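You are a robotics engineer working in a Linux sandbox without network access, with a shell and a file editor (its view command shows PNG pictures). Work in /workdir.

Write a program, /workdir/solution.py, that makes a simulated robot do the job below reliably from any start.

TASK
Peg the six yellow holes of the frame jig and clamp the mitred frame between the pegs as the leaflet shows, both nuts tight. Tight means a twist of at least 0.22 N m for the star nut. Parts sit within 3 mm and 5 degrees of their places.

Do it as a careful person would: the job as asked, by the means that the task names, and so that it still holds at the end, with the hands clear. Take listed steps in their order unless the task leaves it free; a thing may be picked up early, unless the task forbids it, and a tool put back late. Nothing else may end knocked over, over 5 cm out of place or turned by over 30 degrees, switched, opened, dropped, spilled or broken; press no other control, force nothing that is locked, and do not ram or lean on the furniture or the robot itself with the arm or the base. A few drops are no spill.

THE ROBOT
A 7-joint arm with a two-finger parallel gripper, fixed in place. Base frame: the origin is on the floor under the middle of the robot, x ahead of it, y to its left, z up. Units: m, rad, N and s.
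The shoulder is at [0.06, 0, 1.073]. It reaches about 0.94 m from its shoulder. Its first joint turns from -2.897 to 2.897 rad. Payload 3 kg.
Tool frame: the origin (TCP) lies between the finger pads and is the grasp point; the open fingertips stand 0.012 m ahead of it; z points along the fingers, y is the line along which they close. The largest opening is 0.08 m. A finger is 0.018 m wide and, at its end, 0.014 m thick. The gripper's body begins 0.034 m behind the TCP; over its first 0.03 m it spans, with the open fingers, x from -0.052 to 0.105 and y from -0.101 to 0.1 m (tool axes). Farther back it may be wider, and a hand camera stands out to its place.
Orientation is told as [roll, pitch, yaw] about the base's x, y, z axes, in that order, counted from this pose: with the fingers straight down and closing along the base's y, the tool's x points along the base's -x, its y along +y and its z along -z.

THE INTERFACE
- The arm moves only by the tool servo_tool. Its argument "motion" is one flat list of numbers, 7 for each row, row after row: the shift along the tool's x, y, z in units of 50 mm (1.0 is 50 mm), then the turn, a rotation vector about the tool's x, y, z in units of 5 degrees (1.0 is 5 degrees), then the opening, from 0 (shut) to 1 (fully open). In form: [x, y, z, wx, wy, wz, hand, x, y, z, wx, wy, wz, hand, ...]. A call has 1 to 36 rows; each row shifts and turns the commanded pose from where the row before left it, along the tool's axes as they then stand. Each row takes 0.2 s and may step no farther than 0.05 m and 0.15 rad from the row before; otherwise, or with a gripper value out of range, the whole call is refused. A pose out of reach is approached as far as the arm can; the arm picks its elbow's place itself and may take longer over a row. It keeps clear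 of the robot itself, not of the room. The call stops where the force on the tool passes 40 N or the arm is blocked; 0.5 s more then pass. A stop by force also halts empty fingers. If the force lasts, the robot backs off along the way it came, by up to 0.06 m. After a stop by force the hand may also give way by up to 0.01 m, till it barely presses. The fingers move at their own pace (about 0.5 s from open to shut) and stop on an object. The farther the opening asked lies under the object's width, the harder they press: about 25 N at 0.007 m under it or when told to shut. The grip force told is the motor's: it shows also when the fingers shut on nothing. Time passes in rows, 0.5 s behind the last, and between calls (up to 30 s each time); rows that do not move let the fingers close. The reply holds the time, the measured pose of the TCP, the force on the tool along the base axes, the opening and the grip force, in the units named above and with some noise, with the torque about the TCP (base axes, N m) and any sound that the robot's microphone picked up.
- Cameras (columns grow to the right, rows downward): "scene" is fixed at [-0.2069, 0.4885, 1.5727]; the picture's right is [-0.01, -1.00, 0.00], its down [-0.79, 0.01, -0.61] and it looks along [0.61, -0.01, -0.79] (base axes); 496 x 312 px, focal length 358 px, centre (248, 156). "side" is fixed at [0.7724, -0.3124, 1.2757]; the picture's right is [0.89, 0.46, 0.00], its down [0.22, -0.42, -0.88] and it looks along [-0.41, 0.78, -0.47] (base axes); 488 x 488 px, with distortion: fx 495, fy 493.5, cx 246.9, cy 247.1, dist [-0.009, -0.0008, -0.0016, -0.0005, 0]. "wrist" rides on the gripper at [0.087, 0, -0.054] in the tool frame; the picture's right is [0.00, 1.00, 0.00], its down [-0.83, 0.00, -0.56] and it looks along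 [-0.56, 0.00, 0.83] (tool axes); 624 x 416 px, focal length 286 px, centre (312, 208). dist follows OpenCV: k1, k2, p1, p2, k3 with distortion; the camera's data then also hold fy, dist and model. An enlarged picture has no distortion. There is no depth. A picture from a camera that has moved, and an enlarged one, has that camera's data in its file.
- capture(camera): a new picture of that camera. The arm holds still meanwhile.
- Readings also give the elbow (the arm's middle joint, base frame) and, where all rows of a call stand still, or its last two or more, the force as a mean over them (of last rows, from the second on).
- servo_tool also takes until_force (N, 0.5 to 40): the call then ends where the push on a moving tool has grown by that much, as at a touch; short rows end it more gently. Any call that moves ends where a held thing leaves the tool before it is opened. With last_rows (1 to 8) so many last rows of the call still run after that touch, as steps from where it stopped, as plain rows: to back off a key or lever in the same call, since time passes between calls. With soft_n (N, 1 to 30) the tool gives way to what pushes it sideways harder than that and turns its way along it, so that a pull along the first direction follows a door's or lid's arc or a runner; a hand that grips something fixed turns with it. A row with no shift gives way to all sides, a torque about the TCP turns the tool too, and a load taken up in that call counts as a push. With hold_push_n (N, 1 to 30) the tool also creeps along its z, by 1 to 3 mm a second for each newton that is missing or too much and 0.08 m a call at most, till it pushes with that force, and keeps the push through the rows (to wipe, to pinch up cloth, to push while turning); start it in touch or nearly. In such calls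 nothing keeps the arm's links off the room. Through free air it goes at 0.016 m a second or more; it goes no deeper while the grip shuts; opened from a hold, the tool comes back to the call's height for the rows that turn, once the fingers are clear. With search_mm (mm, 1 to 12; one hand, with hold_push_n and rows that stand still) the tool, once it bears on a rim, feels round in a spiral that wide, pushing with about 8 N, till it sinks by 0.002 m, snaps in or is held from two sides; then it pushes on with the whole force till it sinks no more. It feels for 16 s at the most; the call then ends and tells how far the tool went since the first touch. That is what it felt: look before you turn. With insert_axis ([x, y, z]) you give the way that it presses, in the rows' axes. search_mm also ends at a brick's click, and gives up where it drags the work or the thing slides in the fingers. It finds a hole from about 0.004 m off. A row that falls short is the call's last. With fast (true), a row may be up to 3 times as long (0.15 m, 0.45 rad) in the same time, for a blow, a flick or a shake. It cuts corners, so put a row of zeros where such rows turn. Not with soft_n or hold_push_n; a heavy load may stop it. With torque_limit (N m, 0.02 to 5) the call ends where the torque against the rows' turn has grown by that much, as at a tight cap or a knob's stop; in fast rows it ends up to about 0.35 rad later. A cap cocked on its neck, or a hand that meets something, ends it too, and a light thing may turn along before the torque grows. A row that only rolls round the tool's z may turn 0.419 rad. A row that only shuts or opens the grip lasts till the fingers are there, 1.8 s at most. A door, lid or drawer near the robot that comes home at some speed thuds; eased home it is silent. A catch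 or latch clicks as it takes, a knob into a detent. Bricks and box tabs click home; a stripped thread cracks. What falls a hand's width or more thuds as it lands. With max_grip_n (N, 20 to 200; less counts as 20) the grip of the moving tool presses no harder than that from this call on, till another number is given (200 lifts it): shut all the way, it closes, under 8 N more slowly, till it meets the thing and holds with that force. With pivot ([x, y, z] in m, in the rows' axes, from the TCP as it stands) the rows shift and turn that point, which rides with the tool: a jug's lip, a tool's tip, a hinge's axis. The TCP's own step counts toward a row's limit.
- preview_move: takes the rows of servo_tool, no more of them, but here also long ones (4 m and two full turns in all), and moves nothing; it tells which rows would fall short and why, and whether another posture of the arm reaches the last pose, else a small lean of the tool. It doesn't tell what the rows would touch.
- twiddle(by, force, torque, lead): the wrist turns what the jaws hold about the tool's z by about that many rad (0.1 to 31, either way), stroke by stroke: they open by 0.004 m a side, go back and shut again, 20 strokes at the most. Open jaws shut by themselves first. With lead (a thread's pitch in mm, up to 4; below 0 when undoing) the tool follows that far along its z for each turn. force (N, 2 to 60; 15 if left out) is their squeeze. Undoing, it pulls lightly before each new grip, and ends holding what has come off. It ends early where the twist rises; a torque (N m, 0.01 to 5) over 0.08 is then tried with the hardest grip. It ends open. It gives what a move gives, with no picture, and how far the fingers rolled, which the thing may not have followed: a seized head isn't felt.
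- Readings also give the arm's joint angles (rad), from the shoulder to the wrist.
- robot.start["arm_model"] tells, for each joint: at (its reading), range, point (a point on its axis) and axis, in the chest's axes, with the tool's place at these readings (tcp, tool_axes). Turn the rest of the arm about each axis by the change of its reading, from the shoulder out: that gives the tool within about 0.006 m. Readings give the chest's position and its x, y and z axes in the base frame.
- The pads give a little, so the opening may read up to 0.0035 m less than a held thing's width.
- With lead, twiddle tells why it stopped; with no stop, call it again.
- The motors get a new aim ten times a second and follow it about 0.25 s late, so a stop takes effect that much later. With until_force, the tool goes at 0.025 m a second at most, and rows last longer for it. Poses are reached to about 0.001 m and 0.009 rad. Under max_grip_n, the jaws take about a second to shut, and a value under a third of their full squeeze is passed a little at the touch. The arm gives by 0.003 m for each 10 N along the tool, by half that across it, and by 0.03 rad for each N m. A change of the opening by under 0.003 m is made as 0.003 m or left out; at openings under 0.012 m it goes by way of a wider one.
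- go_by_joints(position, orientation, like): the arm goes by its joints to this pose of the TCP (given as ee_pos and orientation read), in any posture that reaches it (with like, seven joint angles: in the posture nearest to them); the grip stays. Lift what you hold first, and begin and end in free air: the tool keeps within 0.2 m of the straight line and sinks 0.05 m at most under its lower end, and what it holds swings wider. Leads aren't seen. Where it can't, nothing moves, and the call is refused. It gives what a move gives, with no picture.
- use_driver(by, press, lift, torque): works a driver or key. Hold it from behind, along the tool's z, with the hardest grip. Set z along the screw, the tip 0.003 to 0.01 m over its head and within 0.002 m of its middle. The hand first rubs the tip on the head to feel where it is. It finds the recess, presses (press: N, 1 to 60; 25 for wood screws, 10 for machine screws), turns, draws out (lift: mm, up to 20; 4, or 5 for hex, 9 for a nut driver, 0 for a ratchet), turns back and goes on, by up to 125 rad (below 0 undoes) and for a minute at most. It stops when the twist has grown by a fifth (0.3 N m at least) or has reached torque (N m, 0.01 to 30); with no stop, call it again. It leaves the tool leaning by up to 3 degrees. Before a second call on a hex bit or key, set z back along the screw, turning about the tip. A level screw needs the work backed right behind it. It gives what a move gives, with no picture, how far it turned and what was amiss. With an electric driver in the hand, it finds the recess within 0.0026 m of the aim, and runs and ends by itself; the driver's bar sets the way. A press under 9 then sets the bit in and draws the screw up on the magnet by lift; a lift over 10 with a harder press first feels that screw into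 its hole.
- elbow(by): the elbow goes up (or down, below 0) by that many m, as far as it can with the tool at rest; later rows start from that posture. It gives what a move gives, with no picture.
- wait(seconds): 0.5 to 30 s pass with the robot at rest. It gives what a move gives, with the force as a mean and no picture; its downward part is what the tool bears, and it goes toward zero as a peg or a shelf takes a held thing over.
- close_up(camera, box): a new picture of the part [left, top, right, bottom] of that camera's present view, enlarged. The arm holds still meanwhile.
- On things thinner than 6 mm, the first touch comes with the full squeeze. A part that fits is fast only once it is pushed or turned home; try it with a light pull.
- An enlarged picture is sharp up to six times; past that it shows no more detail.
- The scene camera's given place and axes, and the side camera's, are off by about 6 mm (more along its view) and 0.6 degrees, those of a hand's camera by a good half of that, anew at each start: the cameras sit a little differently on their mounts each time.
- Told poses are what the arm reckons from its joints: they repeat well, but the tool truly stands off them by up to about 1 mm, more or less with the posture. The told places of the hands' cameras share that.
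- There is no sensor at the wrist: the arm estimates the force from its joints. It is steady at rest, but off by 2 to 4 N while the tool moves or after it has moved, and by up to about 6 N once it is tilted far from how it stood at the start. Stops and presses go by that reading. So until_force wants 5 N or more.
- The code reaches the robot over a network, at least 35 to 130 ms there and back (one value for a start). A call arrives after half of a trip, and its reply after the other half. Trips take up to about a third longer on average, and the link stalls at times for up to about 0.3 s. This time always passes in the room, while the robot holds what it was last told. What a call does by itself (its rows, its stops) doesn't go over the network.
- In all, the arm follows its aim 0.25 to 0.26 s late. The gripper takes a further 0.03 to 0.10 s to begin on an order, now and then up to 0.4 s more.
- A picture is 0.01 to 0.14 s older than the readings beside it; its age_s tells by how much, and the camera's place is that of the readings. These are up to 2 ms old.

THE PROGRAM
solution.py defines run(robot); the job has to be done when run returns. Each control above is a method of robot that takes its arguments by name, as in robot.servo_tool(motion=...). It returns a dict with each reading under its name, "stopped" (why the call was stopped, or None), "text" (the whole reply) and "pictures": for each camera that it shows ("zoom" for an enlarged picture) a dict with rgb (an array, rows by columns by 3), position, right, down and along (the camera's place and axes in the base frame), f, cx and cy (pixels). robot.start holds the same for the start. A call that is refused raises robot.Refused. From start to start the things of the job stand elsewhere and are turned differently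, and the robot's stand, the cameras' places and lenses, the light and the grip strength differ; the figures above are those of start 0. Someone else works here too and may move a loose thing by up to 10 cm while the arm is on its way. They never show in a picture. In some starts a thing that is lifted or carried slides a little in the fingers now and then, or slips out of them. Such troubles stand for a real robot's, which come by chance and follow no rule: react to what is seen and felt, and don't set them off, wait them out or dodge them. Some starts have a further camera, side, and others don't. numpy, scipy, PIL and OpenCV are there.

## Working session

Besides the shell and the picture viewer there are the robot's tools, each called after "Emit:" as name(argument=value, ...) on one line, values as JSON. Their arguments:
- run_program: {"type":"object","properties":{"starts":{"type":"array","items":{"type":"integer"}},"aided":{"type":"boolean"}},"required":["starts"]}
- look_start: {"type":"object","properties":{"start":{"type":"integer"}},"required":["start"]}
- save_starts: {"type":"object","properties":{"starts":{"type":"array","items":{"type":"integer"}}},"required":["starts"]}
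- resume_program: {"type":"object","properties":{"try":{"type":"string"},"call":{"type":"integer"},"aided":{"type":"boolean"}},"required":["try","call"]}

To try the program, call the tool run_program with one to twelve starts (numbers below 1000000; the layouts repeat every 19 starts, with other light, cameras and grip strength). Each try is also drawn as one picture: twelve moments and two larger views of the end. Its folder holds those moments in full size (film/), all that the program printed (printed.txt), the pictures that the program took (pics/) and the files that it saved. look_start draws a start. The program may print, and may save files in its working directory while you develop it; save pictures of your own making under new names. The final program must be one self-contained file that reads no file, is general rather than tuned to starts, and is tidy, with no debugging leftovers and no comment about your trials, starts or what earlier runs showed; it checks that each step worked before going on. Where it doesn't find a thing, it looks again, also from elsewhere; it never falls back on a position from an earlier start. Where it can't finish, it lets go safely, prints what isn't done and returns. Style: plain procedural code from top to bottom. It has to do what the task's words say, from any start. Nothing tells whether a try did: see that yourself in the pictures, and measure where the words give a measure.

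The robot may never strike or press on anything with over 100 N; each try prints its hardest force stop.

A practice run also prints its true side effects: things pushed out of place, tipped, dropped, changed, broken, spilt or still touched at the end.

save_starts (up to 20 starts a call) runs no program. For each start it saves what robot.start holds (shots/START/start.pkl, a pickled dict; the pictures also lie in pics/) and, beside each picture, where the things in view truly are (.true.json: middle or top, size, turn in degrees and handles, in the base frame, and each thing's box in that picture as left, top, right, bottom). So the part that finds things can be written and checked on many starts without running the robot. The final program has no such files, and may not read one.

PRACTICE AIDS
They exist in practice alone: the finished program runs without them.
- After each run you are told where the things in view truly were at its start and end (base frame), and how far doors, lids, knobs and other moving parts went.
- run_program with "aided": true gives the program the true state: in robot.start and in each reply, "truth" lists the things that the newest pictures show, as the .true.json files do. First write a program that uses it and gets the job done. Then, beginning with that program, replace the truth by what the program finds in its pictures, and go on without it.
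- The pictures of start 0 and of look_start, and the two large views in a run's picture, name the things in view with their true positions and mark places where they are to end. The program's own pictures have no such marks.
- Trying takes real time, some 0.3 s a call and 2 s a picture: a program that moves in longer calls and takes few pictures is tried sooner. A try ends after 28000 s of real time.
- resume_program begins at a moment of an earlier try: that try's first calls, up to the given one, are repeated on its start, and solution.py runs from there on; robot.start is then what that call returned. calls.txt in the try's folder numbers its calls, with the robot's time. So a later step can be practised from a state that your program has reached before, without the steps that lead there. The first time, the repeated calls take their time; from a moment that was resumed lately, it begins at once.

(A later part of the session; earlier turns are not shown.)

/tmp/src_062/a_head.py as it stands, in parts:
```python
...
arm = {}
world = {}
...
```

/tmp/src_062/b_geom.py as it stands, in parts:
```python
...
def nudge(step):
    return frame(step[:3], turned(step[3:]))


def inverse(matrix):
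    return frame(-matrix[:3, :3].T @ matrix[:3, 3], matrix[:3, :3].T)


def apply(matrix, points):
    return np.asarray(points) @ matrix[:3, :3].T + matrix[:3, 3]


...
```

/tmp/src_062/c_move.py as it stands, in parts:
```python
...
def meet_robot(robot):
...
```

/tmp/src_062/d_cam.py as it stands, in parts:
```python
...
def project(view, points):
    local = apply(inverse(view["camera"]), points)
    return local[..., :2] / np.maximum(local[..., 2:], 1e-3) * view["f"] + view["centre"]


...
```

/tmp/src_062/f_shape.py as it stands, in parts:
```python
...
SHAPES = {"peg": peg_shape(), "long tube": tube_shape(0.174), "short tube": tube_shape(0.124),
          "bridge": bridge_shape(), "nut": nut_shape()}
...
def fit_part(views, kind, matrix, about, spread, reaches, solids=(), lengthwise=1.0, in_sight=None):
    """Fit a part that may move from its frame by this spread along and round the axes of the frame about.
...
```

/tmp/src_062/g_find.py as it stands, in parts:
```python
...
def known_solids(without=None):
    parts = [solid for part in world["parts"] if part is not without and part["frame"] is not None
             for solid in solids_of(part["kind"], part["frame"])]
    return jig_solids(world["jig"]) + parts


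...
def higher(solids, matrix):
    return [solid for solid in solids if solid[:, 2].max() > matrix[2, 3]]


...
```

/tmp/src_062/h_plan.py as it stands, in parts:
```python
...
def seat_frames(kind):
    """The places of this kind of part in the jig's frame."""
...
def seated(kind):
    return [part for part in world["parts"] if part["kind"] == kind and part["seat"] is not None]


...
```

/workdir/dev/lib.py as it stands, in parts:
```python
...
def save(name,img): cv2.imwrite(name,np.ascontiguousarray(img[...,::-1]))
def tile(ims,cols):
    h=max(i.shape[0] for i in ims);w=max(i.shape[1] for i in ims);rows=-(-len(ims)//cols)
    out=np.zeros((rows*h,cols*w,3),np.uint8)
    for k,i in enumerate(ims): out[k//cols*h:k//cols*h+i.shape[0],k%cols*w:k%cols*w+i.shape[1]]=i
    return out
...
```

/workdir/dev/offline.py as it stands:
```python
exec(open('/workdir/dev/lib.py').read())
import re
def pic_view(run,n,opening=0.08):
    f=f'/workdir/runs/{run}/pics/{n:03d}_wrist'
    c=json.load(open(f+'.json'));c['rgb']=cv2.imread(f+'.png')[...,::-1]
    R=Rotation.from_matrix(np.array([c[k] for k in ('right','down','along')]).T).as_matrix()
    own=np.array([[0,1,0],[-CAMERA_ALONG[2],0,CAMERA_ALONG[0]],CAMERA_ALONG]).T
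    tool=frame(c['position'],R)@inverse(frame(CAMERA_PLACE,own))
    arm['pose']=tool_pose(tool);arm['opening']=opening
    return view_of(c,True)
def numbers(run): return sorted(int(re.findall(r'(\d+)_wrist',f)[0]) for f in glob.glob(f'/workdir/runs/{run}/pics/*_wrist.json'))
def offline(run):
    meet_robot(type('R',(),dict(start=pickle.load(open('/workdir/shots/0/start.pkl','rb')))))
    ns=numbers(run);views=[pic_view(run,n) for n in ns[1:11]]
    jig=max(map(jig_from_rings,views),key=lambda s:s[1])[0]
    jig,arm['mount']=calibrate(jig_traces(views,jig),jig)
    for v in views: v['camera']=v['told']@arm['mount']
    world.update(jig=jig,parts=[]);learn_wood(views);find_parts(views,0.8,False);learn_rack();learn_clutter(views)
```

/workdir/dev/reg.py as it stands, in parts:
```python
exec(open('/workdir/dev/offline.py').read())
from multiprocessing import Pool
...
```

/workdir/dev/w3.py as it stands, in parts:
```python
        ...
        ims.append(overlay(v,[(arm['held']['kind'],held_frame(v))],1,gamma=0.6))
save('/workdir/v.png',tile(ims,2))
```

View /workdir/runs/062_start1020/film.png

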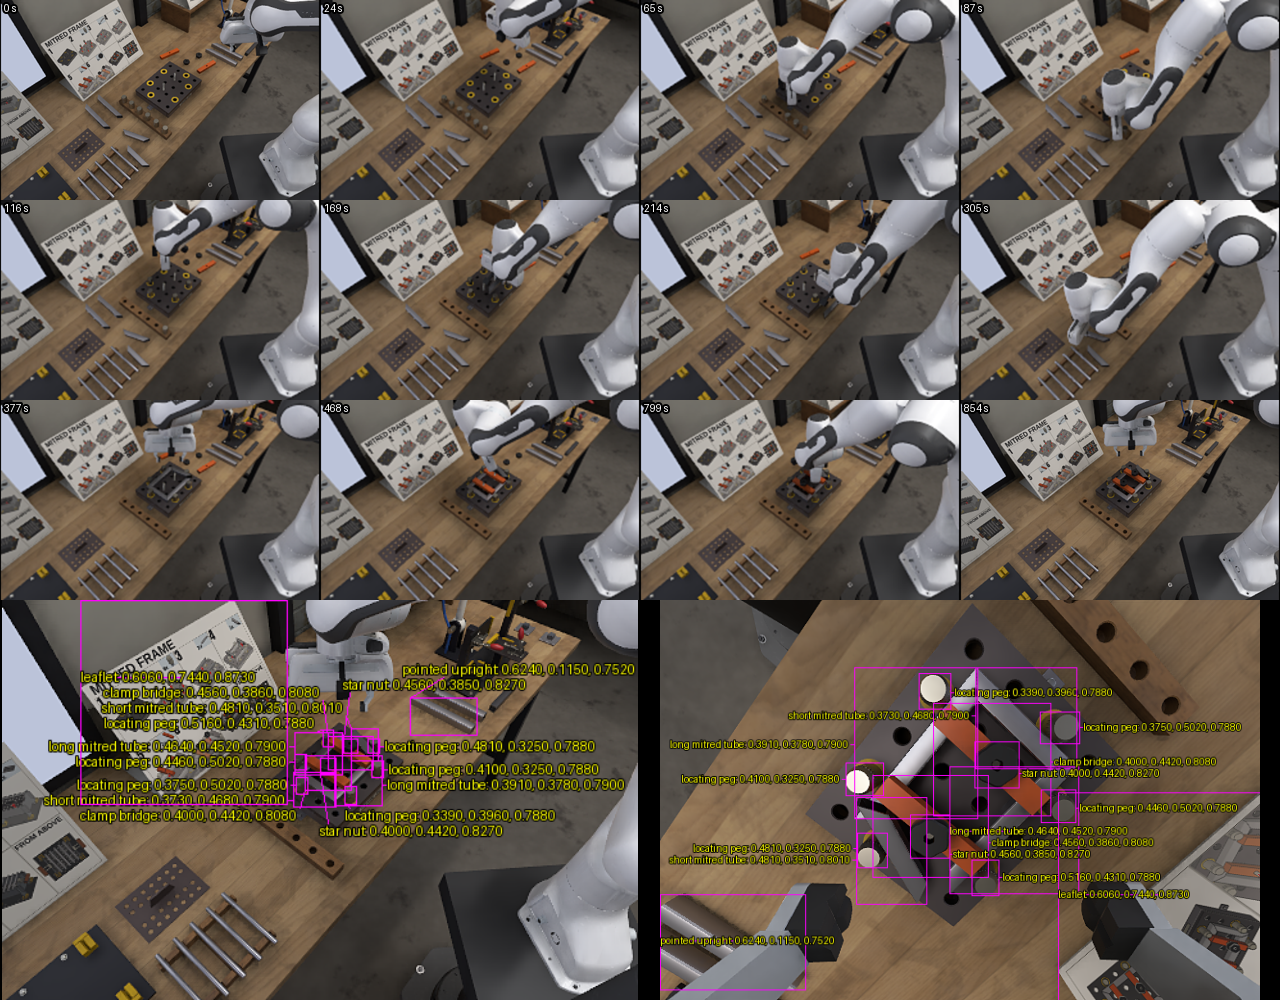

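```bash
cd /workdir; r=062_start1020; awk '{d=$2-p; p=$2; if($4=="capture") {n++; printf "\n#%s C%d ", $1, n}; if($4!="capture") printf "%s%.1f ", ($4=="servo_tool"?"":substr($4,1,1)), d}' runs/$r/calls.txt | tail -n +23 | paste -sd'|' | fold -w 230; ls runs/$r/pics/*wrist.png | wc -l; ls runs/$r/pics | tail -4
```

```text
#74 C22 3.3 |#76 C23 0.8 2.6 0.9 1.2 3.1 |#82 C24 0.8 1.8 7.4 1.0 1.1 |#88 C25 3.4 |#90 C26 0.8 2.5 1.0 1.2 3.5 |#96 C27 0.8 1.6 7.6 0.9 1.2 |#102 C28 3.8 |#104 C29 0.8 2.6 0.9 1.2 4.3 |#110 C30 2.1 |#112 C31 0.8 2.6 1.1 1.3 1.1 3
.5 |#119 C32 1.3 |#121 C33 2.2 |#123 C34 3.6 |#125 C35 3.5 |#127 C36 2.2 |#129 C37 3.6 |#131 C38 2.7 |#133 C39 0.8 2.6 1.7 0.8 1.2 2.4 |#140 C40 0.8 2.6 1.0 1.1 4.2 |#146 C41 0.8 2.6 0.9 1.2 4.3 |#152 C42 0.8 2.6 1.1 1.0 1.2 3.4 |
#159 C43 3.5 |#161 C44 0.9 2.5 2.2 2.1 3.0 1.2 1.0 1.6 |#170 C45 2.1 |#172 C46 3.6 |#174 C47 7.6 |#176 C48 0.8 2.5 1.2 1.2 6.9 |#182 C49 0.8 2.6 1.2 1.3 1.4 3.4 |#189 C50 1.5 |#191 C51 2.2 |#193 C52 3.7 |#195 C53 4.0 |#197 C54 0.9
 2.5 1.0 1.1 3.7 |#203 C55 2.1 |#205 C56 1.3 2.0 2.1 1.8 1.6 2.1 2.2 0.9 1.2 |#215 C57 7.0 |#217 C58 0.8 2.5 1.0 1.3 e1.5 6.7 |#224 C59 1.0 1.9 2.2 1.9 1.5 2.2 2.0 0.9 1.2 |#234 C60 2.1 |#236 C61 e1.2 2.2 |#239 C62 3.6 |#241 C63 2
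.1 |#243 C64 2.1 |#245 C65 3.6 |#247 C66 2.8 |#249 C67 0.8 2.6 1.3 1.2 e1.3 4.7 |#256 C68 0.8 2.6 0.9 1.2 |#261 C69 3.3 |#263 C70 0.8 2.5 1.0 1.2 3.4 |#269 C71 0.8 2.6 1.0 1.1 |#274 C72 1.4 |#276 C73 2.2 |#278 C74 3.6 |#280 C75 2.
3 |#282 C76 2.3 |#284 C77 3.9 |#286 C78 2.2 |#288 C79 2.8 |#290 C80 2.2 |#292 C81 3.6 |#294 C82 2.4 |#296 C83 2.3 |#298 C84 3.7 |#300 C85 7.4 |#302 C86 2.1 |#304 C87 3.6 |#306 C88 2.1 |#308 C89 2.2 |#310 C90 3.6 |#312 C91 2.1 |#31
4 C92 0.8 2.5 1.0 1.2 2.4 |#320 C93 0.7 2.6 t63.4 t62.2 t35.8 1.0 1.2 3.7 |#329 C94 0.8 2.6 1.4 1.2 2.0 |#335 C95 0.8 2.4 t64.8 t61.6 t43.4 0.8 1.1 2.4 |#344 C96 2.2 |#346 C97 3.6 |#348 C98 1.2 
99
395_wrist.json
395_wrist.png
397_wrist.json
397_wrist.png
```

```bash
cd /workdir; cat > /tmp/v1.py <<'EOF'
exec(open('/workdir/dev/offline.py').read())
run='062_start1020'; offline(run); ns=numbers(run)
ims=[]
for c in (55,56,57,59,60,61,62,63,64,65,66,68,69,71,72,73):
    v=pic_view(run,ns[c]); v['camera']=v['told']@arm['mount']
    u=project(v,world['jig'][None,:3,3])[0]
    im=(255*(v['rgb']/255)**0.7).astype(np.uint8)
    x=int(np.clip(u[0],160,624-160));y=int(np.clip(u[1],130,416-130))
    im=np.ascontiguousarray(im[y-130:y+130,x-160:x+160]);cv2.putText(im,str(c),(5,20),0,0.7,(0,255,0),2);ims.append(im)
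save('/workdir/v.png',tile(ims,4))
EOF
OMP_NUM_THREADS=1 python /tmp/v1.py
```

```text
(no output)
```

View /workdir/v.png

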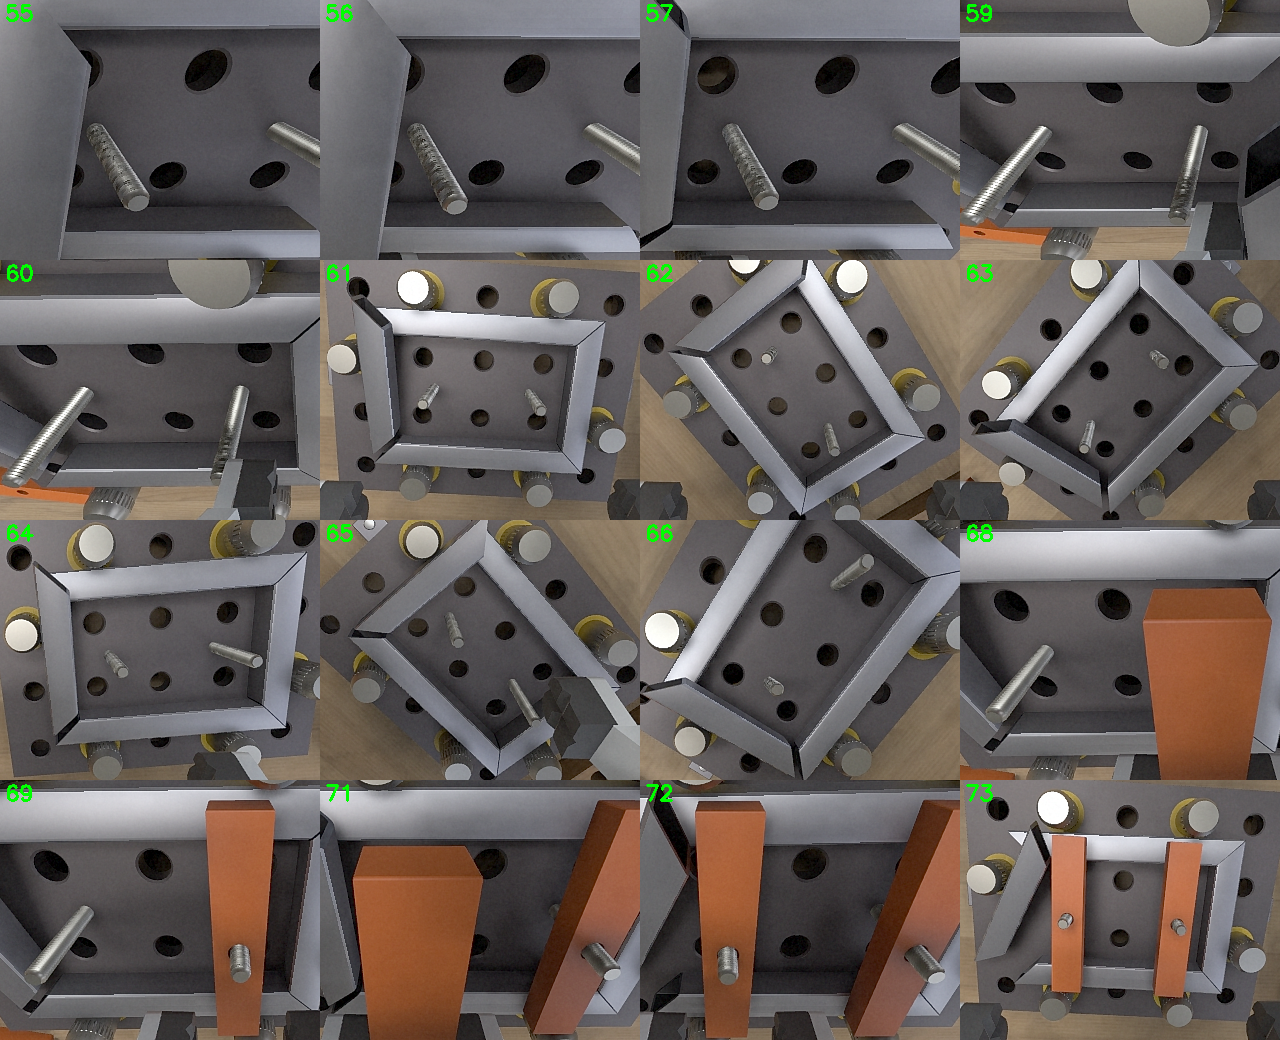

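```bash
cd /workdir; sed -n 22,120p src/e_fit.py; sed -n 1,107p src/f_shape.py
```

```text
def box_corners(x, y, z):
    return np.array(list(itertools.product(x, y, z)), float)


def box_surface(x, y, z, spacing=0.005):
    """Points on a box's sides and on its face of highest z."""
    axes = [np.linspace(*ends, math.ceil((ends[1] - ends[0]) / spacing) + 1) for ends in (x, y, z)]
    points = np.array(list(itertools.product(*axes)))
    return points[np.isin(points[:, 0], x) | np.isin(points[:, 1], y) | (points[:, 2] == z[1])]


def finger_solids(tool, opening):
    half = opening / 2
    tip = box_corners((-0.0095, 0.0095), (half, half + 0.016), (0.01,))
    root = box_corners((-0.011, 0.011), (half, half + 0.028), (-0.022, -0.04))
    return [apply(tool, np.r_[tip, root] * [1, side, 1]) for side in (1, -1)]


def covered(view, solids, margin=3):
    """The mask of the picture that the fingers and these convex solids cover."""
    mask = np.zeros(view["rgb"].shape[:2], np.uint8)
    if view["on_hand"]:
        solids = [*solids, *finger_solids(view["tool"], view["opening"] - 0.002)]
    for solid in solids:
        ahead = apply(inverse(view["camera"]), solid)[:, 2] > 0.004
        if ahead.sum() >= 3:
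            pixels = np.clip(project(view, solid[ahead]), -3000, 3000)
            cv2.fillConvexPoly(mask, cv2.convexHull(pixels.round().astype(np.int32)), 1)
    mask[[0, -1]] = mask[:, [0, -1]] = 1
    return cv2.dilate(mask, cv2.getStructuringElement(cv2.MORPH_ELLIPSE, (2 * margin + 1,) * 2))


def edge_image(view):
    """Brightness and two colour channels, in linear light, where blur does not shift an edge."""
    if "edges" not in view:
        red, green, blue = (view["rgb"].astype(np.float32).transpose(2, 0, 1) / 255) ** 2.2
        view["edges"] = np.dstack([(red + green + blue) / 3, red - blue, 2 * green - red - blue])
    return view["edges"]


def trace(view, matrix, edges, hidden, reach):
    """Look across each visible edge sample for the edge in the picture."""
    pixels = project(view, apply(matrix, edges[:, :3]))
    keep = sample(hidden, pixels, 1) == 0
    edges, pixels = edges[keep], pixels[keep]
    along = unit(project(view, apply(matrix, edges[:, :3] + 1e-4 * edges[:, 3:6])) - pixels)
    left = np.c_[along[:, 1], -along[:, 0]]
    offsets = np.arange(-reach - 2, reach + 2.1, 0.5)
    grid = pixels[:, None] + offsets[:, None] * left[:, None]
    profile = sum(sample(edge_image(view), grid + k * along[:, None]) for k in (-1, 0, 1)) / 3
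    slope = ndimage.gaussian_filter1d(profile, 1.3, axis=1, order=1) / (profile[..., :1].mean(1, keepdims=True) + 0.02)
    strength = np.linalg.norm(slope, axis=2)
    signed = (slope[..., 0] + 0.5 * slope[..., 1]) * edges[:, 6:7]
    strength = np.where(edges[:, 6:7] == 0, strength, np.maximum(signed, 0))
    strength[sample(hidden, grid, 1) > 0] = 0
    before, middle, after = strength[:, 3:-5], strength[:, 4:-4], strength[:, 5:-3]
    peaks = np.where((middle > before) & (middle >= after), middle, 0)
    best = (np.sqrt(peaks) * np.exp(-0.7 * (offsets[4:-4] / reach) ** 2)).argmax(1)
    peak = np.arange(len(best)), best
    bend = np.minimum(before[peak] - 2 * middle[peak] + after[peak], -1e-6)
    shift = offsets[4:-4][best] + 0.5 * np.clip(0.5 * (before[peak] - after[peak]) / bend, -0.5, 0.5)
    return dict(view=view, points=edges[:, :3], target=pixels + shift[:, None] * left, left=left, count=edges[:, 7].sum(),
                weight=np.clip((peaks[peak] - 0.012) / 0.04, 0, 1) * edges[:, 7])


def misses(traced, matrix, camera=None):
    view = traced["view"] if camera is None else dict(traced["view"], camera=camera)
    return ((project(view, apply(matrix, traced["points"])) - traced["target"]) * traced["left"]).sum(1)


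def solve(residuals, weight, spread, start, scale):
    """Robust Gauss-Newton for parameters that are expected within the given spread of zero."""
    values, spread = start.copy(), np.asarray(spread, float)
    for _ in range(4):
        now = residuals(values)
        slopes = np.array([(residuals(values + 1e-5 * step) - now) / 1e-5 for step in np.eye(len(values))])
        trust = weight / (1 + (now / scale) ** 2) ** 1.5 / scale ** 2
        normal = (slopes * trust) @ slopes.T + np.diag(spread ** -2)
        values = values - np.linalg.solve(normal, (slopes * trust) @ now + values / spread ** 2)
    return values


def fit_shape(views, matrix, edges, spread, reaches, solids=()):
    """Move a shape till its edges lie on those in the pictures.

    Gives its frame, the share of its visible edge that the pictures bear out, and the number of visible samples.
    """
    hidden = [covered(view, solids) for view in views]
    step = np.zeros(6)
    for reach in reaches:
        now = matrix @ nudge(step)
        traces = [trace(view, now, edges(view, now), mask, reach) for view, mask in zip(views, hidden)]
        weight = np.concatenate([traced["weight"] for traced in traces])
        count = sum(traced["count"] for traced in traces)
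        if count < 4:
            return matrix, 0.0, count

        def residuals(values):
            moved = matrix @ nudge(values)


# ---------------------------------------------------------------- the parts' shapes
# A shape is a few convex solids, and marks: edges on its faces, each with the way that its face looks.
# A tube is known by its marks alone, the other parts by their outline too.

def polygon_edges(corners, side=0):
    return np.concatenate([line_edges(a, b, side) for a, b in zip(corners, np.roll(corners, -1, 0))])


def tube_shape(length):
    def corner(end, y, z):
        return [end * (length / 2 - 0.01 - y), y, z]

    ring = (-1, -1), (1, -1), (1, 1), (-1, 1)
    marks = []
    for sign in (-1, 1):
        marks += [([0, 0, sign], polygon_edges([corner(end, 0.0095 * y, 0.0098 * sign) for end, y in ring])),
                  ([0, sign, 0], polygon_edges([corner(end, 0.0098 * sign, 0.0095 * z) for end, z in ring])),
                  ([0.7 * sign, 0.7, 0], polygon_edges([corner(sign, 0.008 * y, 0.008 * z * sign) for y, z in ring], -1)[::2])]
    points = box_surface((-length / 2, length / 2), (-0.01, 0.01), (-0.01, 0.01))
    points[:, 0] *= 1 - (0.02 + 2 * points[:, 1]) / length
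    return dict(solids=[np.array([corner(end, 0.01 * y, 0.01 * z) for end in (-1, 1) for y, z in ring])], marks=marks,
                points=points, width=0.020, height=0.020, length=length, span=length / 2 - 0.026, colour="grey", count=2)


def bridge_shape():
    marks = [([0, 0, z], circle_edges(0.0048, 0.008 * z, -1, 24)) for z in (-1, 1)]
    marks += [([0, 0, z], line_edges([0.058 * end, -0.011, 0.008 * z], [0.058 * end, 0.011, 0.008 * z], spacing=0.001))
              for end in (-1, 1) for z in (-1, 1)]
    extent = (-0.058, 0.058), (-0.011, 0.011), (-0.008, 0.008)
    return dict(solids=[box_corners(*extent)], marks=marks, points=box_surface(*extent),
                width=0.022, height=0.016, length=0.116, span=0.044, colour="orange", count=2)


def peg_shape():
    body = np.r_[circle(0.0125, -0.008, 24), circle(0.0125, 0.018, 24), circle(0.01, 0.026, 24)]
    shank = np.r_[circle(0.0079, -0.008, 24), circle(0.0079, -0.024, 24), circle(0.0065, -0.026, 24)]
    marks = [([0, 0, 1], circle_edges(0.01, 0.026, 0)), ([0, 0, -1], circle_edges(0.0065, -0.026, 0, 24))]
    return dict(solids=[body, shank], marks=marks, points=np.r_[body, shank],
                width=0.025, height=0.052, length=0.025, span=0, colour="steel", count=6)


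def nut_shape():
    def lobes(z, inset):
        radius = 0.016 - inset + 0.001 * np.cos(np.arange(36) * math.pi / 3)
        return circle(1, z, 36) * np.c_[radius, radius, np.ones(36)]

    head = np.r_[lobes(-0.003, 0), lobes(0.0095, 0), lobes(0.011, 0.0015)]
    hub = np.r_[circle(0.01, -0.003, 24), circle(0.01, -0.011, 24)]
    marks = [([0, 0, 1], circle_edges(0.0044, 0.011, -1, 18)), ([0, 0, -1], circle_edges(0.01, -0.011, 0))]
    return dict(solids=[head, hub], marks=marks, points=np.r_[head, hub],
                width=0.031, height=0.022, length=0.034, span=0, colour="grey", count=2)


SHAPES = {"peg": peg_shape(), "long tube": tube_shape(0.174), "short tube": tube_shape(0.124),
          "bridge": bridge_shape(), "nut": nut_shape()}


def solids_of(kind, matrix):
    return [apply(matrix, solid) for solid in SHAPES[kind]["solids"]]


def edges_of(kind):
    """The function that gives the edge samples of this kind of part in a view."""
    def visible(view, matrix):
        shape = SHAPES[kind]
        eye = apply(inverse(matrix), view["camera"][:3, 3])
        edges = [mark for normal, mark in shape["marks"] if unit(eye - mark[:, :3].mean(0)) @ normal > 0.25]
        if "tube" in kind and edges:
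            return np.concatenate(edges)
        pixels = [project(view, solid).astype(np.float32) for solid in solids_of(kind, matrix)]
        rings = [cv2.convexHull(corners, returnPoints=False).ravel() for corners in pixels]
        spacing = 2.5 * np.linalg.norm(eye) / view["f"]
        for index, (solid, ring) in enumerate(zip(shape["solids"], rings)):
            outline = np.concatenate([line_edges(solid[a], solid[b], 0, spacing) for a, b in zip(ring, np.roll(ring, 1))])
            for other in set(range(len(rings))) - {index}:
                inside = [cv2.pointPolygonTest(pixels[other][rings[other]], (float(u), float(v)), True) > -1.5
                          for u, v in project(view, apply(matrix, outline[:, :3]))]
                outline = outline[~np.array(inside, bool)]
            edges.append(outline)
        return np.concatenate(edges)
    return visible


def fit_part(views, kind, matrix, about, spread, reaches, solids=(), lengthwise=1.0, in_sight=None):
    """Fit a part that may move from its frame by this spread along and round the axes of the frame about.

    The edges that run along the part count by the factor lengthwise; in_sight tells which points a view can show.
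    """
    own = inverse(about) @ matrix

    def edges(view, now):
        samples = edges_of(kind)(view, now @ own)
        samples[np.abs(samples[:, 3]) > 0.999, 7] = lengthwise
        if in_sight:
            samples[:, 7] *= in_sight(view, apply(now @ own, samples[:, :3]))
        return np.c_[apply(own, samples[:, :3]), samples[:, 3:6] @ own[:3, :3].T, samples[:, 6:]]

    fitted, support, samples = fit_shape(views, about, edges, spread, reaches, solids)
    return fitted @ own, support, samples


def jig_solids(jig):
    plate = box_corners(PLATE_HALF[0] * np.array([-1, 1]), PLATE_HALF[1] * np.array([-1, 1]), (-PLATE_HEIGHT, 0))
    feet = box_corners((-0.149, 0.149), (-0.012, 0.012), (-PLATE_HEIGHT, 0.007 - PLATE_HEIGHT))
    return [apply(jig, plate), apply(jig, feet), *stud_solids(jig)]
```

```bash
cd /workdir; sed -n 20,102p src/g_find.py; grep -n "def higher" -A6 src/*.py | cut -d- -f3-
```

```text
def grown(mask, radius):
    return cv2.dilate(mask, cv2.getStructuringElement(cv2.MORPH_ELLIPSE, (2 * round(radius) + 1,) * 2))


def tints(view):
    """Red against blue, green against both, and brightness, all as logarithms."""
    if "tints" not in view:
        red, green, blue = np.log(cv2.GaussianBlur(view["rgb"].astype(np.float32), (0, 0), 0.9) + 4).transpose(2, 0, 1)
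        view["tints"] = np.dstack([red - blue, 2 * green - red - blue, (red + green + blue) / 3])
    return view["tints"]


def learn_wood(views):
    """The bench's colour, from the band round the jig."""
    grid = cells()
    gap = (np.abs(grid[..., :2]) - PLATE_HALF).max(2)
    band = apply(world["jig"], grid[(gap > 0.02) & (gap < 0.1)] - [0, 0, PLATE_HEIGHT])
    seen = [sample(tints(view), project(view, band))[sample(covered(view, []), project(view, band), 1) == 0] for view in views]
    world["wood"] = np.median(np.concatenate(seen), 0).astype(np.float32)


def colour_map(view, colour):
    """How surely each pixel is grey, steel, orange or brass, and not the wood of the bench.

    Seen from low down the wood has a broad grey sheen; "plain grey" is what stands out from that too.
    Steel may mirror a warm light, and is then the brighter for it.
    """
    if colour not in view:
        warmth, green, brightness = (tints(view) - world["wood"]).transpose(2, 0, 1)
        sheen = cv2.morphologyEx(cv2.GaussianBlur(-warmth, (0, 0), 4), cv2.MORPH_OPEN, np.ones((75, 75), np.uint8))
        view["grey"] = np.clip((-warmth - 0.13) / 0.2, 0, 1)
        view["plain grey"] = np.clip((-warmth - np.clip(sheen, 0, 0.2) - 0.13) / 0.2, 0, 1)
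        view["steel"] = np.clip((np.clip(0.4 * brightness, 0, 0.15) - warmth - 0.13) / 0.2, 0, 1)
        view["orange"] = np.clip(((warmth - green) / 2 - 0.17) / 0.14, 0, 1)
        view["brass"] = np.clip((green - 0.12) / 0.15, 0, 1) * (1 - view["grey"])
    return view[colour]


def rack_solids():
    return [world["rack"]] if "rack" in world else []


def known_solids(without=None):
    parts = [solid for part in world["parts"] if part is not without and part["frame"] is not None
             for solid in solids_of(part["kind"], part["frame"])]
    return jig_solids(world["jig"]) + parts


def top_of(kind, matrix):
    corners = np.concatenate(solids_of(kind, matrix))
    return corners[corners[:, 2] > corners[:, 2].max() - 0.004]


def top_colour(kind, matrix):
    return "brass" if kind == "nut" and matrix[2, 2] < -0.9 else SHAPES[kind]["colour"]


def likeness(views, kind, matrix, solids):
    """How well the top has the part's colour and the surroundings have not, and how many views saw it."""
    scores, weights = [], []
    for view in views:
        blank = np.zeros(view["rgb"].shape[:2], np.uint8)
        scale = view["f"] / np.linalg.norm(matrix[:3, 3] - view["camera"][:3, 3])
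        top, whole = fill(blank.copy(), project(view, top_of(kind, matrix))), blank.copy()
        for solid in solids_of(kind, matrix):
            fill(whole, project(view, solid))
        top = cv2.erode(top, np.ones((3, 3), np.uint8)) > 0
        inside = top & (covered(view, [s for s in solids if s[:, 2].max() > matrix[2, 3] + 0.004], 2) == 0)
        around = (grown(whole, 1 + 0.005 * scale) > grown(whole, 1 + 0.001 * scale)) & (covered(view, solids, 2) == 0)
        if "bench" in world:
            ground = on_plane(view, np.argwhere(around)[:, ::-1], world["jig"][2, 3] - PLATE_HEIGHT)
            around[around] = sample(world["bench"], to_map(ground)) > 0
        if inside.sum() > 15 and around.sum() > 15:
            colour = colour_map(view, top_colour(kind, matrix))
            other = np.maximum(colour_map(view, "plain grey"), colour_map(view, "orange") * (kind == "bridge"))
            scores.append(colour[inside].mean() - 2 * other[around].mean())
            weights.append(min(1, inside.sum() / (scale ** 2 * SHAPES[kind]["length"] * 0.014)))
    if not scores:
        return 0.0, 0.0
    return float(np.average(scores, weights=weights * np.exp(2 * np.array(scores)))), sum(weights)

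src/g_find.py:164:def higher(solids, matrix):
    return [solid for solid in solids if solid[:, 2].max() > matrix[2, 3]]


def fit_resting(views, kind, matrix, solids, reaches):
    """Fit a part that rests on something level: it can only slide and turn."""
    spin = 1e-6 if kind == "peg" and abs(matrix[2, 2]) > 0.9 else 0.3
```

```bash
cd /workdir; nproc; cat > dev/seatdata.py <<'EOF'
exec(open('/workdir/dev/offline.py').read())
import os, multiprocessing as mp
def build(run):
    offline(run); ns=numbers(run); jig=world['jig']; V=[]
    for n in ns[11:]:
        v=pic_view(run,n); v['camera']=v['told']@arm['mount']; V.append(v)
    def aim(v,p,d): return np.linalg.norm(v['camera'][:3,3]+d*v['camera'][:3,2]-p)<0.012
    flags=[aim(v,jig[:3,3],0.25) for v in V]; T=[];i=0
    while i<len(V):
        if all(flags[i:i+3]) and i+3<=len(V): T.append(i); i+=3
        else: i+=1
    keep=lambda v:{k:x for k,x in v.items() if k in('rgb','camera','told','tool','f','cx','cy','fy','dist','on_hand','opening','centre','focal') or not isinstance(x,np.ndarray) or x.size<50}
    out=dict(run=run,jig=jig,wood=world['wood'],mount=arm['mount'],triples=[(i+11,[keep(v) for v in V[i:i+3]]) for i in T[-4:]],single=[(i+10,keep(dict(V[i-1],opening=0.026))) for i in T[-4:]])
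    if '1020' in run: out['all']={i+11:keep(v) for i,v in enumerate(V) if 55<=i+11<=98}
    pickle.dump(out,open(f'/tmp/seat_{run}.pkl','wb')); return run,[i+11 for i in T],len(ns)
if __name__=='__main__':
    runs=sorted(os.path.basename(p) for b in('058','060','062') for p in glob.glob(f'/workdir/runs/{b}_*'))
    with mp.Pool(os.cpu_count()) as P:
        print(P.map(build,runs,1))
EOF
OMP_NUM_THREADS=1 python dev/seatdata.py | fold -w 220
```

```text
2
[('058_start1000', [35, 44, 53, 60], 63), ('058_start1001', [39, 46, 60, 66, 75, 82], 85), ('058_start1002', [39, 54, 61, 74, 81], 84), ('058_start1003', [35, 51, 57, 66, 73], 76), ('058_start1004', [45, 54, 67, 74], 77)
, ('058_start1005', [35, 48, 57, 81, 320, 376, 432, 488, 544, 600, 656, 712, 768, 771], 774), ('058_start1006', [40, 46, 55, 68, 75], 78), ('058_start1007', [35, 44, 54, 61], 64), ('058_start1008', [42, 51, 60, 67], 70),
 ('058_start1009', [96, 105, 118, 125], 128), ('060_start1010', [35, 46, 59, 68], 71), ('060_start1011', [39, 48, 57, 64], 67), ('060_start1012', [39, 48, 57, 67, 76], 79), ('060_start1013', [35, 50, 59, 66], 69), ('060_
start1014', [35, 46, 55, 62], 65), ('060_start1015', [35, 44, 53, 60], 63), ('060_start1016', [36, 49, 58, 65], 68), ('060_start1017', [38, 47, 60, 67], 70), ('060_start1018', [40, 49, 62, 69], 72), ('060_start1019', [36
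, 47, 53, 62, 71, 78], 81), ('062_start1020', [51, 61, 73, 86, 96], 99), ('062_start1021', [39, 52, 61, 68], 71), ('062_start1022', [43, 50, 68, 79, 88, 95], 98), ('062_start1023', [39, 48, 61, 68], 71), ('062_start1024'
, [35, 48, 57, 64], 67), ('062_start1025', [43, 52, 65, 72, 79], 82), ('062_start1026', [35, 44, 53, 60], 63), ('062_start1027', [39, 48, 58, 64, 71], 74), ('062_start1028', [35, 42, 51, 64, 71], 74), ('062_start1032', [
39, 46, 69, 76, 90, 99, 106], 109)]
```

```bash
cd /workdir; cat > dev/seatev.py <<'EOF'
exec(open('/workdir/dev/offline.py').read())
import os, multiprocessing as mp
meet_robot(type('R',(),dict(start=pickle.load(open('/workdir/shots/0/start.pkl','rb')))))
def stage(d,kinds):
    world.update(jig=d['jig'],wood=d['wood'],parts=[dict(kind=k,frame=d['jig']@m,seat=i,astray=False) for k in kinds for i,m in enumerate(seat_frames(k))])
K0=['peg','long tube','short tube']
def probe(part,views):
    kind=part['kind'];L=SHAPES[kind]['length']
    def upper(_, points): return points[:, 2] > part["frame"][2, 3]
    solids=higher(known_solids(part)[2:], part["frame"])
    flat=fit_part(views,kind,part['frame'],part['frame'],[1e-6,0.005,0.0002,1e-6,1e-6,0.3],(6,3,2),solids,in_sight=upper)
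    res=[]
    for end,h in [(1,0)]+list(itertools.product((1,-1),(0.008,0.016,0.022))):
        g=part['frame']@nudge([0,0,h/2,0,-end*h/L,0])
        def up(_,p): return apply(inverse(g),p)[:,2]>0
        m,s,n=fit_part(views,kind,g,g,[0.003,0.003,0.003,0.03,0.06,0.06],(6,3,2),solids,in_sight=up)
        off=inverse(part['frame'])@m
        res.append((round(s,2),round((off[2,3]+abs(off[2,0])*L/2)*1000)))
    hi=max([r for r in res if r[1]>5],default=(0,0)); lo=max([r for r in res if r[1]<=5],default=(0,0))
    return f"{flat[1]:.2f}/{lo[0]:.2f}/{hi[0]:.2f}@{hi[1]:<2d}"
def one(f):
    d=pickle.load(open(f,'rb')); out=d['run'][-4:]+' '
    for (i,views),kinds in zip(d['triples'][-3:],(K0,K0+['bridge'],K0+['bridge','nut'])):
        stage(d,kinds); out+=f'| {i:3d} '+' '.join(probe(p,views) for p in seated('short tube'))
    i,v=d['single'][-3]; stage(d,K0)
    p=min(seated('short tube'),key=lambda p:np.linalg.norm((p['frame']-v['tool'])[:2,3]))
    if np.linalg.norm((p['frame']-v['tool'])[:3,3])<0.08: out+=' | one '+probe(p,[v])
    if 'all' in d:
        A=d['all']
        for ids,kinds in(([57],K0),([61,62,63],K0),([64,65,66],K0),([73,74,75],K0+['bridge']),([76,77,78],K0+['bridge'])):
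            stage(d,kinds); out+=f'\n    {ids} '+' '.join(probe(p,[A[k] for k in ids]) for p in seated('short tube'))
    return out
if __name__=='__main__':
    with mp.Pool(2) as P:
        for o in P.map(one,[f for f in sorted(glob.glob('/tmp/seat_0*.pkl')) if '1005' not in f],1): print(o)
EOF
time OMP_NUM_THREADS=1 python dev/seatev.py
```

```text
1000 |  44 1.00/1.00/0.79@6  0.79/1.00/0.59@13|  53 1.00/1.00/0.79@7  0.73/0.97/0.57@13|  60 0.99/1.00/0.58@18 0.72/1.00/0.69@12 | one 0.92/1.00/0.87@8 
1001 |  66 0.87/0.98/0.39@17 0.83/0.99/0.00@0 |  75 0.72/0.91/0.28@13 0.84/1.00/0.00@0 |  82 0.73/0.87/0.43@10 0.86/1.00/0.48@10 | one 0.81/0.87/0.69@10
1002 |  61 1.00/1.00/0.63@13 0.79/1.00/0.43@17|  74 1.00/1.00/0.54@16 0.79/0.99/0.46@17|  81 1.00/1.00/0.79@6  0.76/1.00/0.78@11
1003 |  57 0.98/1.00/0.67@6  0.86/1.00/0.56@14|  66 0.70/0.98/0.35@20 0.86/1.00/0.63@9 |  73 0.78/0.94/0.53@8  0.84/1.00/0.78@7  | one 0.77/0.95/0.65@12
1004 |  54 0.93/1.00/0.57@14 0.79/0.99/0.73@9 |  67 0.80/0.92/0.44@14 0.87/1.00/0.73@9 |  74 0.81/0.93/0.49@15 0.88/1.00/0.53@20 | one 0.72/1.00/0.62@15
1006 |  55 1.00/1.00/0.60@16 0.78/1.00/0.47@21|  68 0.99/1.00/0.58@12 0.72/1.00/0.78@6 |  75 1.00/1.00/0.53@21 0.76/0.97/0.59@13 | one 0.71/1.00/0.68@9 
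1007 |  44 1.00/1.00/0.59@15 0.86/0.99/0.65@12|  54 0.98/1.00/0.43@19 0.85/1.00/0.43@19|  61 1.00/1.00/0.45@21 0.80/1.00/0.55@17 | one 0.82/1.00/0.62@19
1008 |  51 1.00/1.00/0.81@6  0.73/1.00/0.45@20|  60 0.97/0.98/0.69@9  0.73/0.99/0.97@7 |  67 1.00/1.00/0.60@11 0.56/1.00/0.37@15 | one 0.87/1.00/0.59@14
1009 | 105 1.00/1.00/0.77@7  0.96/0.99/0.00@0 | 118 1.00/1.00/0.00@0  0.97/1.00/0.00@0 | 125 0.98/1.00/0.85@6  0.90/1.00/0.39@23 | one 0.93/1.00/0.78@9 
1010 |  46 0.97/1.00/0.50@13 0.80/0.98/0.00@0 |  59 0.78/0.95/0.44@13 0.77/1.00/0.00@0 |  68 0.73/0.94/0.46@17 0.75/0.99/0.61@9  | one 0.92/1.00/0.70@9 
1011 |  48 1.00/1.00/0.68@12 0.95/0.99/0.61@13|  57 1.00/1.00/0.71@11 0.96/1.00/0.49@17|  64 1.00/1.00/0.54@17 0.99/1.00/0.47@22 | one 0.64/0.86/0.61@15
1012 |  57 1.00/1.00/0.73@8  0.87/0.98/0.51@15|  67 1.00/1.00/0.79@7  0.94/0.98/0.61@7 |  76 1.00/1.00/0.56@13 0.91/1.00/0.50@17
1013 |  50 1.00/1.00/0.76@7  0.77/1.00/0.49@16|  59 1.00/1.00/0.84@6  0.74/0.99/0.60@17|  66 1.00/1.00/0.61@18 0.73/0.99/0.72@10 | one 0.58/1.00/0.94@16
1014 |  46 1.00/1.00/0.80@6  0.88/0.99/0.41@21|  55 1.00/1.00/0.55@16 0.91/1.00/0.42@21|  62 0.99/1.00/0.52@14 0.92/1.00/0.69@11 | one 0.92/1.00/0.83@8 
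1015 |  44 0.99/1.00/0.66@14 0.75/1.00/0.42@18|  53 1.00/1.00/0.57@14 0.75/1.00/0.77@7 |  60 1.00/1.00/0.54@18 0.67/1.00/0.59@14 | one 0.94/1.00/0.69@13
1016 |  49 1.00/1.00/0.63@11 0.77/1.00/0.37@16|  58 1.00/1.00/0.76@8  0.80/0.99/0.36@16|  65 1.00/1.00/0.85@6  0.83/1.00/0.68@10 | one 0.93/1.00/0.71@16
1017 |  47 1.00/1.00/0.75@9  0.82/0.99/0.57@15|  60 1.00/1.00/0.67@10 0.80/0.94/0.61@21|  67 1.00/1.00/0.65@11 0.88/0.95/0.69@15 | one 0.94/1.00/0.91@6 
1018 |  49 0.99/1.00/0.49@17 0.92/1.00/0.39@19|  62 0.95/1.00/0.43@15 0.96/1.00/0.37@19|  69 0.93/0.97/0.75@6  0.95/1.00/0.69@10 | one 0.75/0.99/0.80@7 
1019 |  62 0.85/0.98/0.35@16 0.77/1.00/0.68@7 |  71 0.69/0.86/0.79@7  0.79/0.99/0.74@7 |  78 0.67/0.91/0.40@11 0.78/1.00/0.56@10 | one 0.80/1.00/0.76@9 
1020 |  73 0.19/0.21/0.21@8  0.74/1.00/0.60@7 |  86 0.21/0.23/0.23@10 0.71/0.99/0.61@8 |  96 0.16/0.17/0.19@8  0.70/1.00/0.54@13
    [57] 0.65/0.00/0.80@20 0.13/0.27/0.10@22
    [61, 62, 63] 0.31/0.00/0.93@24 0.73/0.97/0.58@8 
    [64, 65, 66] 0.49/0.00/0.90@21 0.68/0.99/0.51@16
    [73, 74, 75] 0.19/0.21/0.21@8  0.74/1.00/0.60@7 
    [76, 77, 78] 0.14/0.14/0.18@16 0.64/1.00/0.40@21
1021 |  52 1.00/1.00/0.68@10 0.98/1.00/0.00@0 |  61 0.98/0.97/0.56@16 0.91/1.00/0.00@0 |  68 0.96/0.98/0.57@15 0.83/1.00/0.82@7  | one 0.82/1.00/0.87@6 
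1022 |  79 0.97/1.00/0.42@18 0.90/1.00/0.52@16|  88 0.72/0.93/0.45@11 0.87/1.00/0.49@18|  95 0.66/0.98/0.48@13 0.88/1.00/0.68@9 
1023 |  48 1.00/1.00/0.75@6  0.78/1.00/0.44@17|  61 1.00/1.00/0.00@0  0.74/1.00/0.44@19|  68 1.00/1.00/0.77@6  0.72/1.00/0.59@13 | one 0.64/1.00/0.77@7 
1024 |  48 1.00/1.00/0.51@15 0.85/0.98/0.51@18|  57 0.86/0.98/0.46@16 0.81/1.00/0.72@7 |  64 0.79/0.96/0.51@14 0.81/1.00/0.65@6  | one 0.61/1.00/0.64@9 
1025 |  65 0.80/0.95/0.52@12 0.80/1.00/0.45@22|  72 0.87/0.99/0.41@22 0.78/1.00/0.49@21|  79 0.82/0.91/0.60@15 0.82/1.00/0.72@8 
1026 |  44 1.00/1.00/0.00@0  0.89/1.00/0.00@0 |  53 1.00/1.00/0.00@0  0.91/1.00/0.00@0 |  60 0.98/1.00/0.47@17 0.82/1.00/0.51@13 | one 0.59/0.97/1.00@13
1027 |  58 1.00/1.00/0.76@8  0.86/1.00/0.00@0 |  64 1.00/1.00/0.75@8  0.95/0.99/0.00@0 |  71 1.00/1.00/0.57@15 0.96/1.00/0.54@11
1028 |  51 1.00/1.00/0.94@6  0.76/1.00/0.36@18|  64 1.00/1.00/0.00@0  0.88/0.97/0.62@11|  71 1.00/1.00/0.71@6  0.87/0.98/0.68@13 | one 0.96/1.00/0.82@7 
1032 |  90 1.00/1.00/0.75@6  0.78/1.00/0.33@21|  99 0.96/1.00/0.60@9  0.74/1.00/0.36@20| 106 1.00/1.00/0.54@12 0.66/0.99/0.57@6  | one 0.80/0.90/0.73@7 
real	0m10.698s
user	0m20.309s
sys	0m0.359s
```

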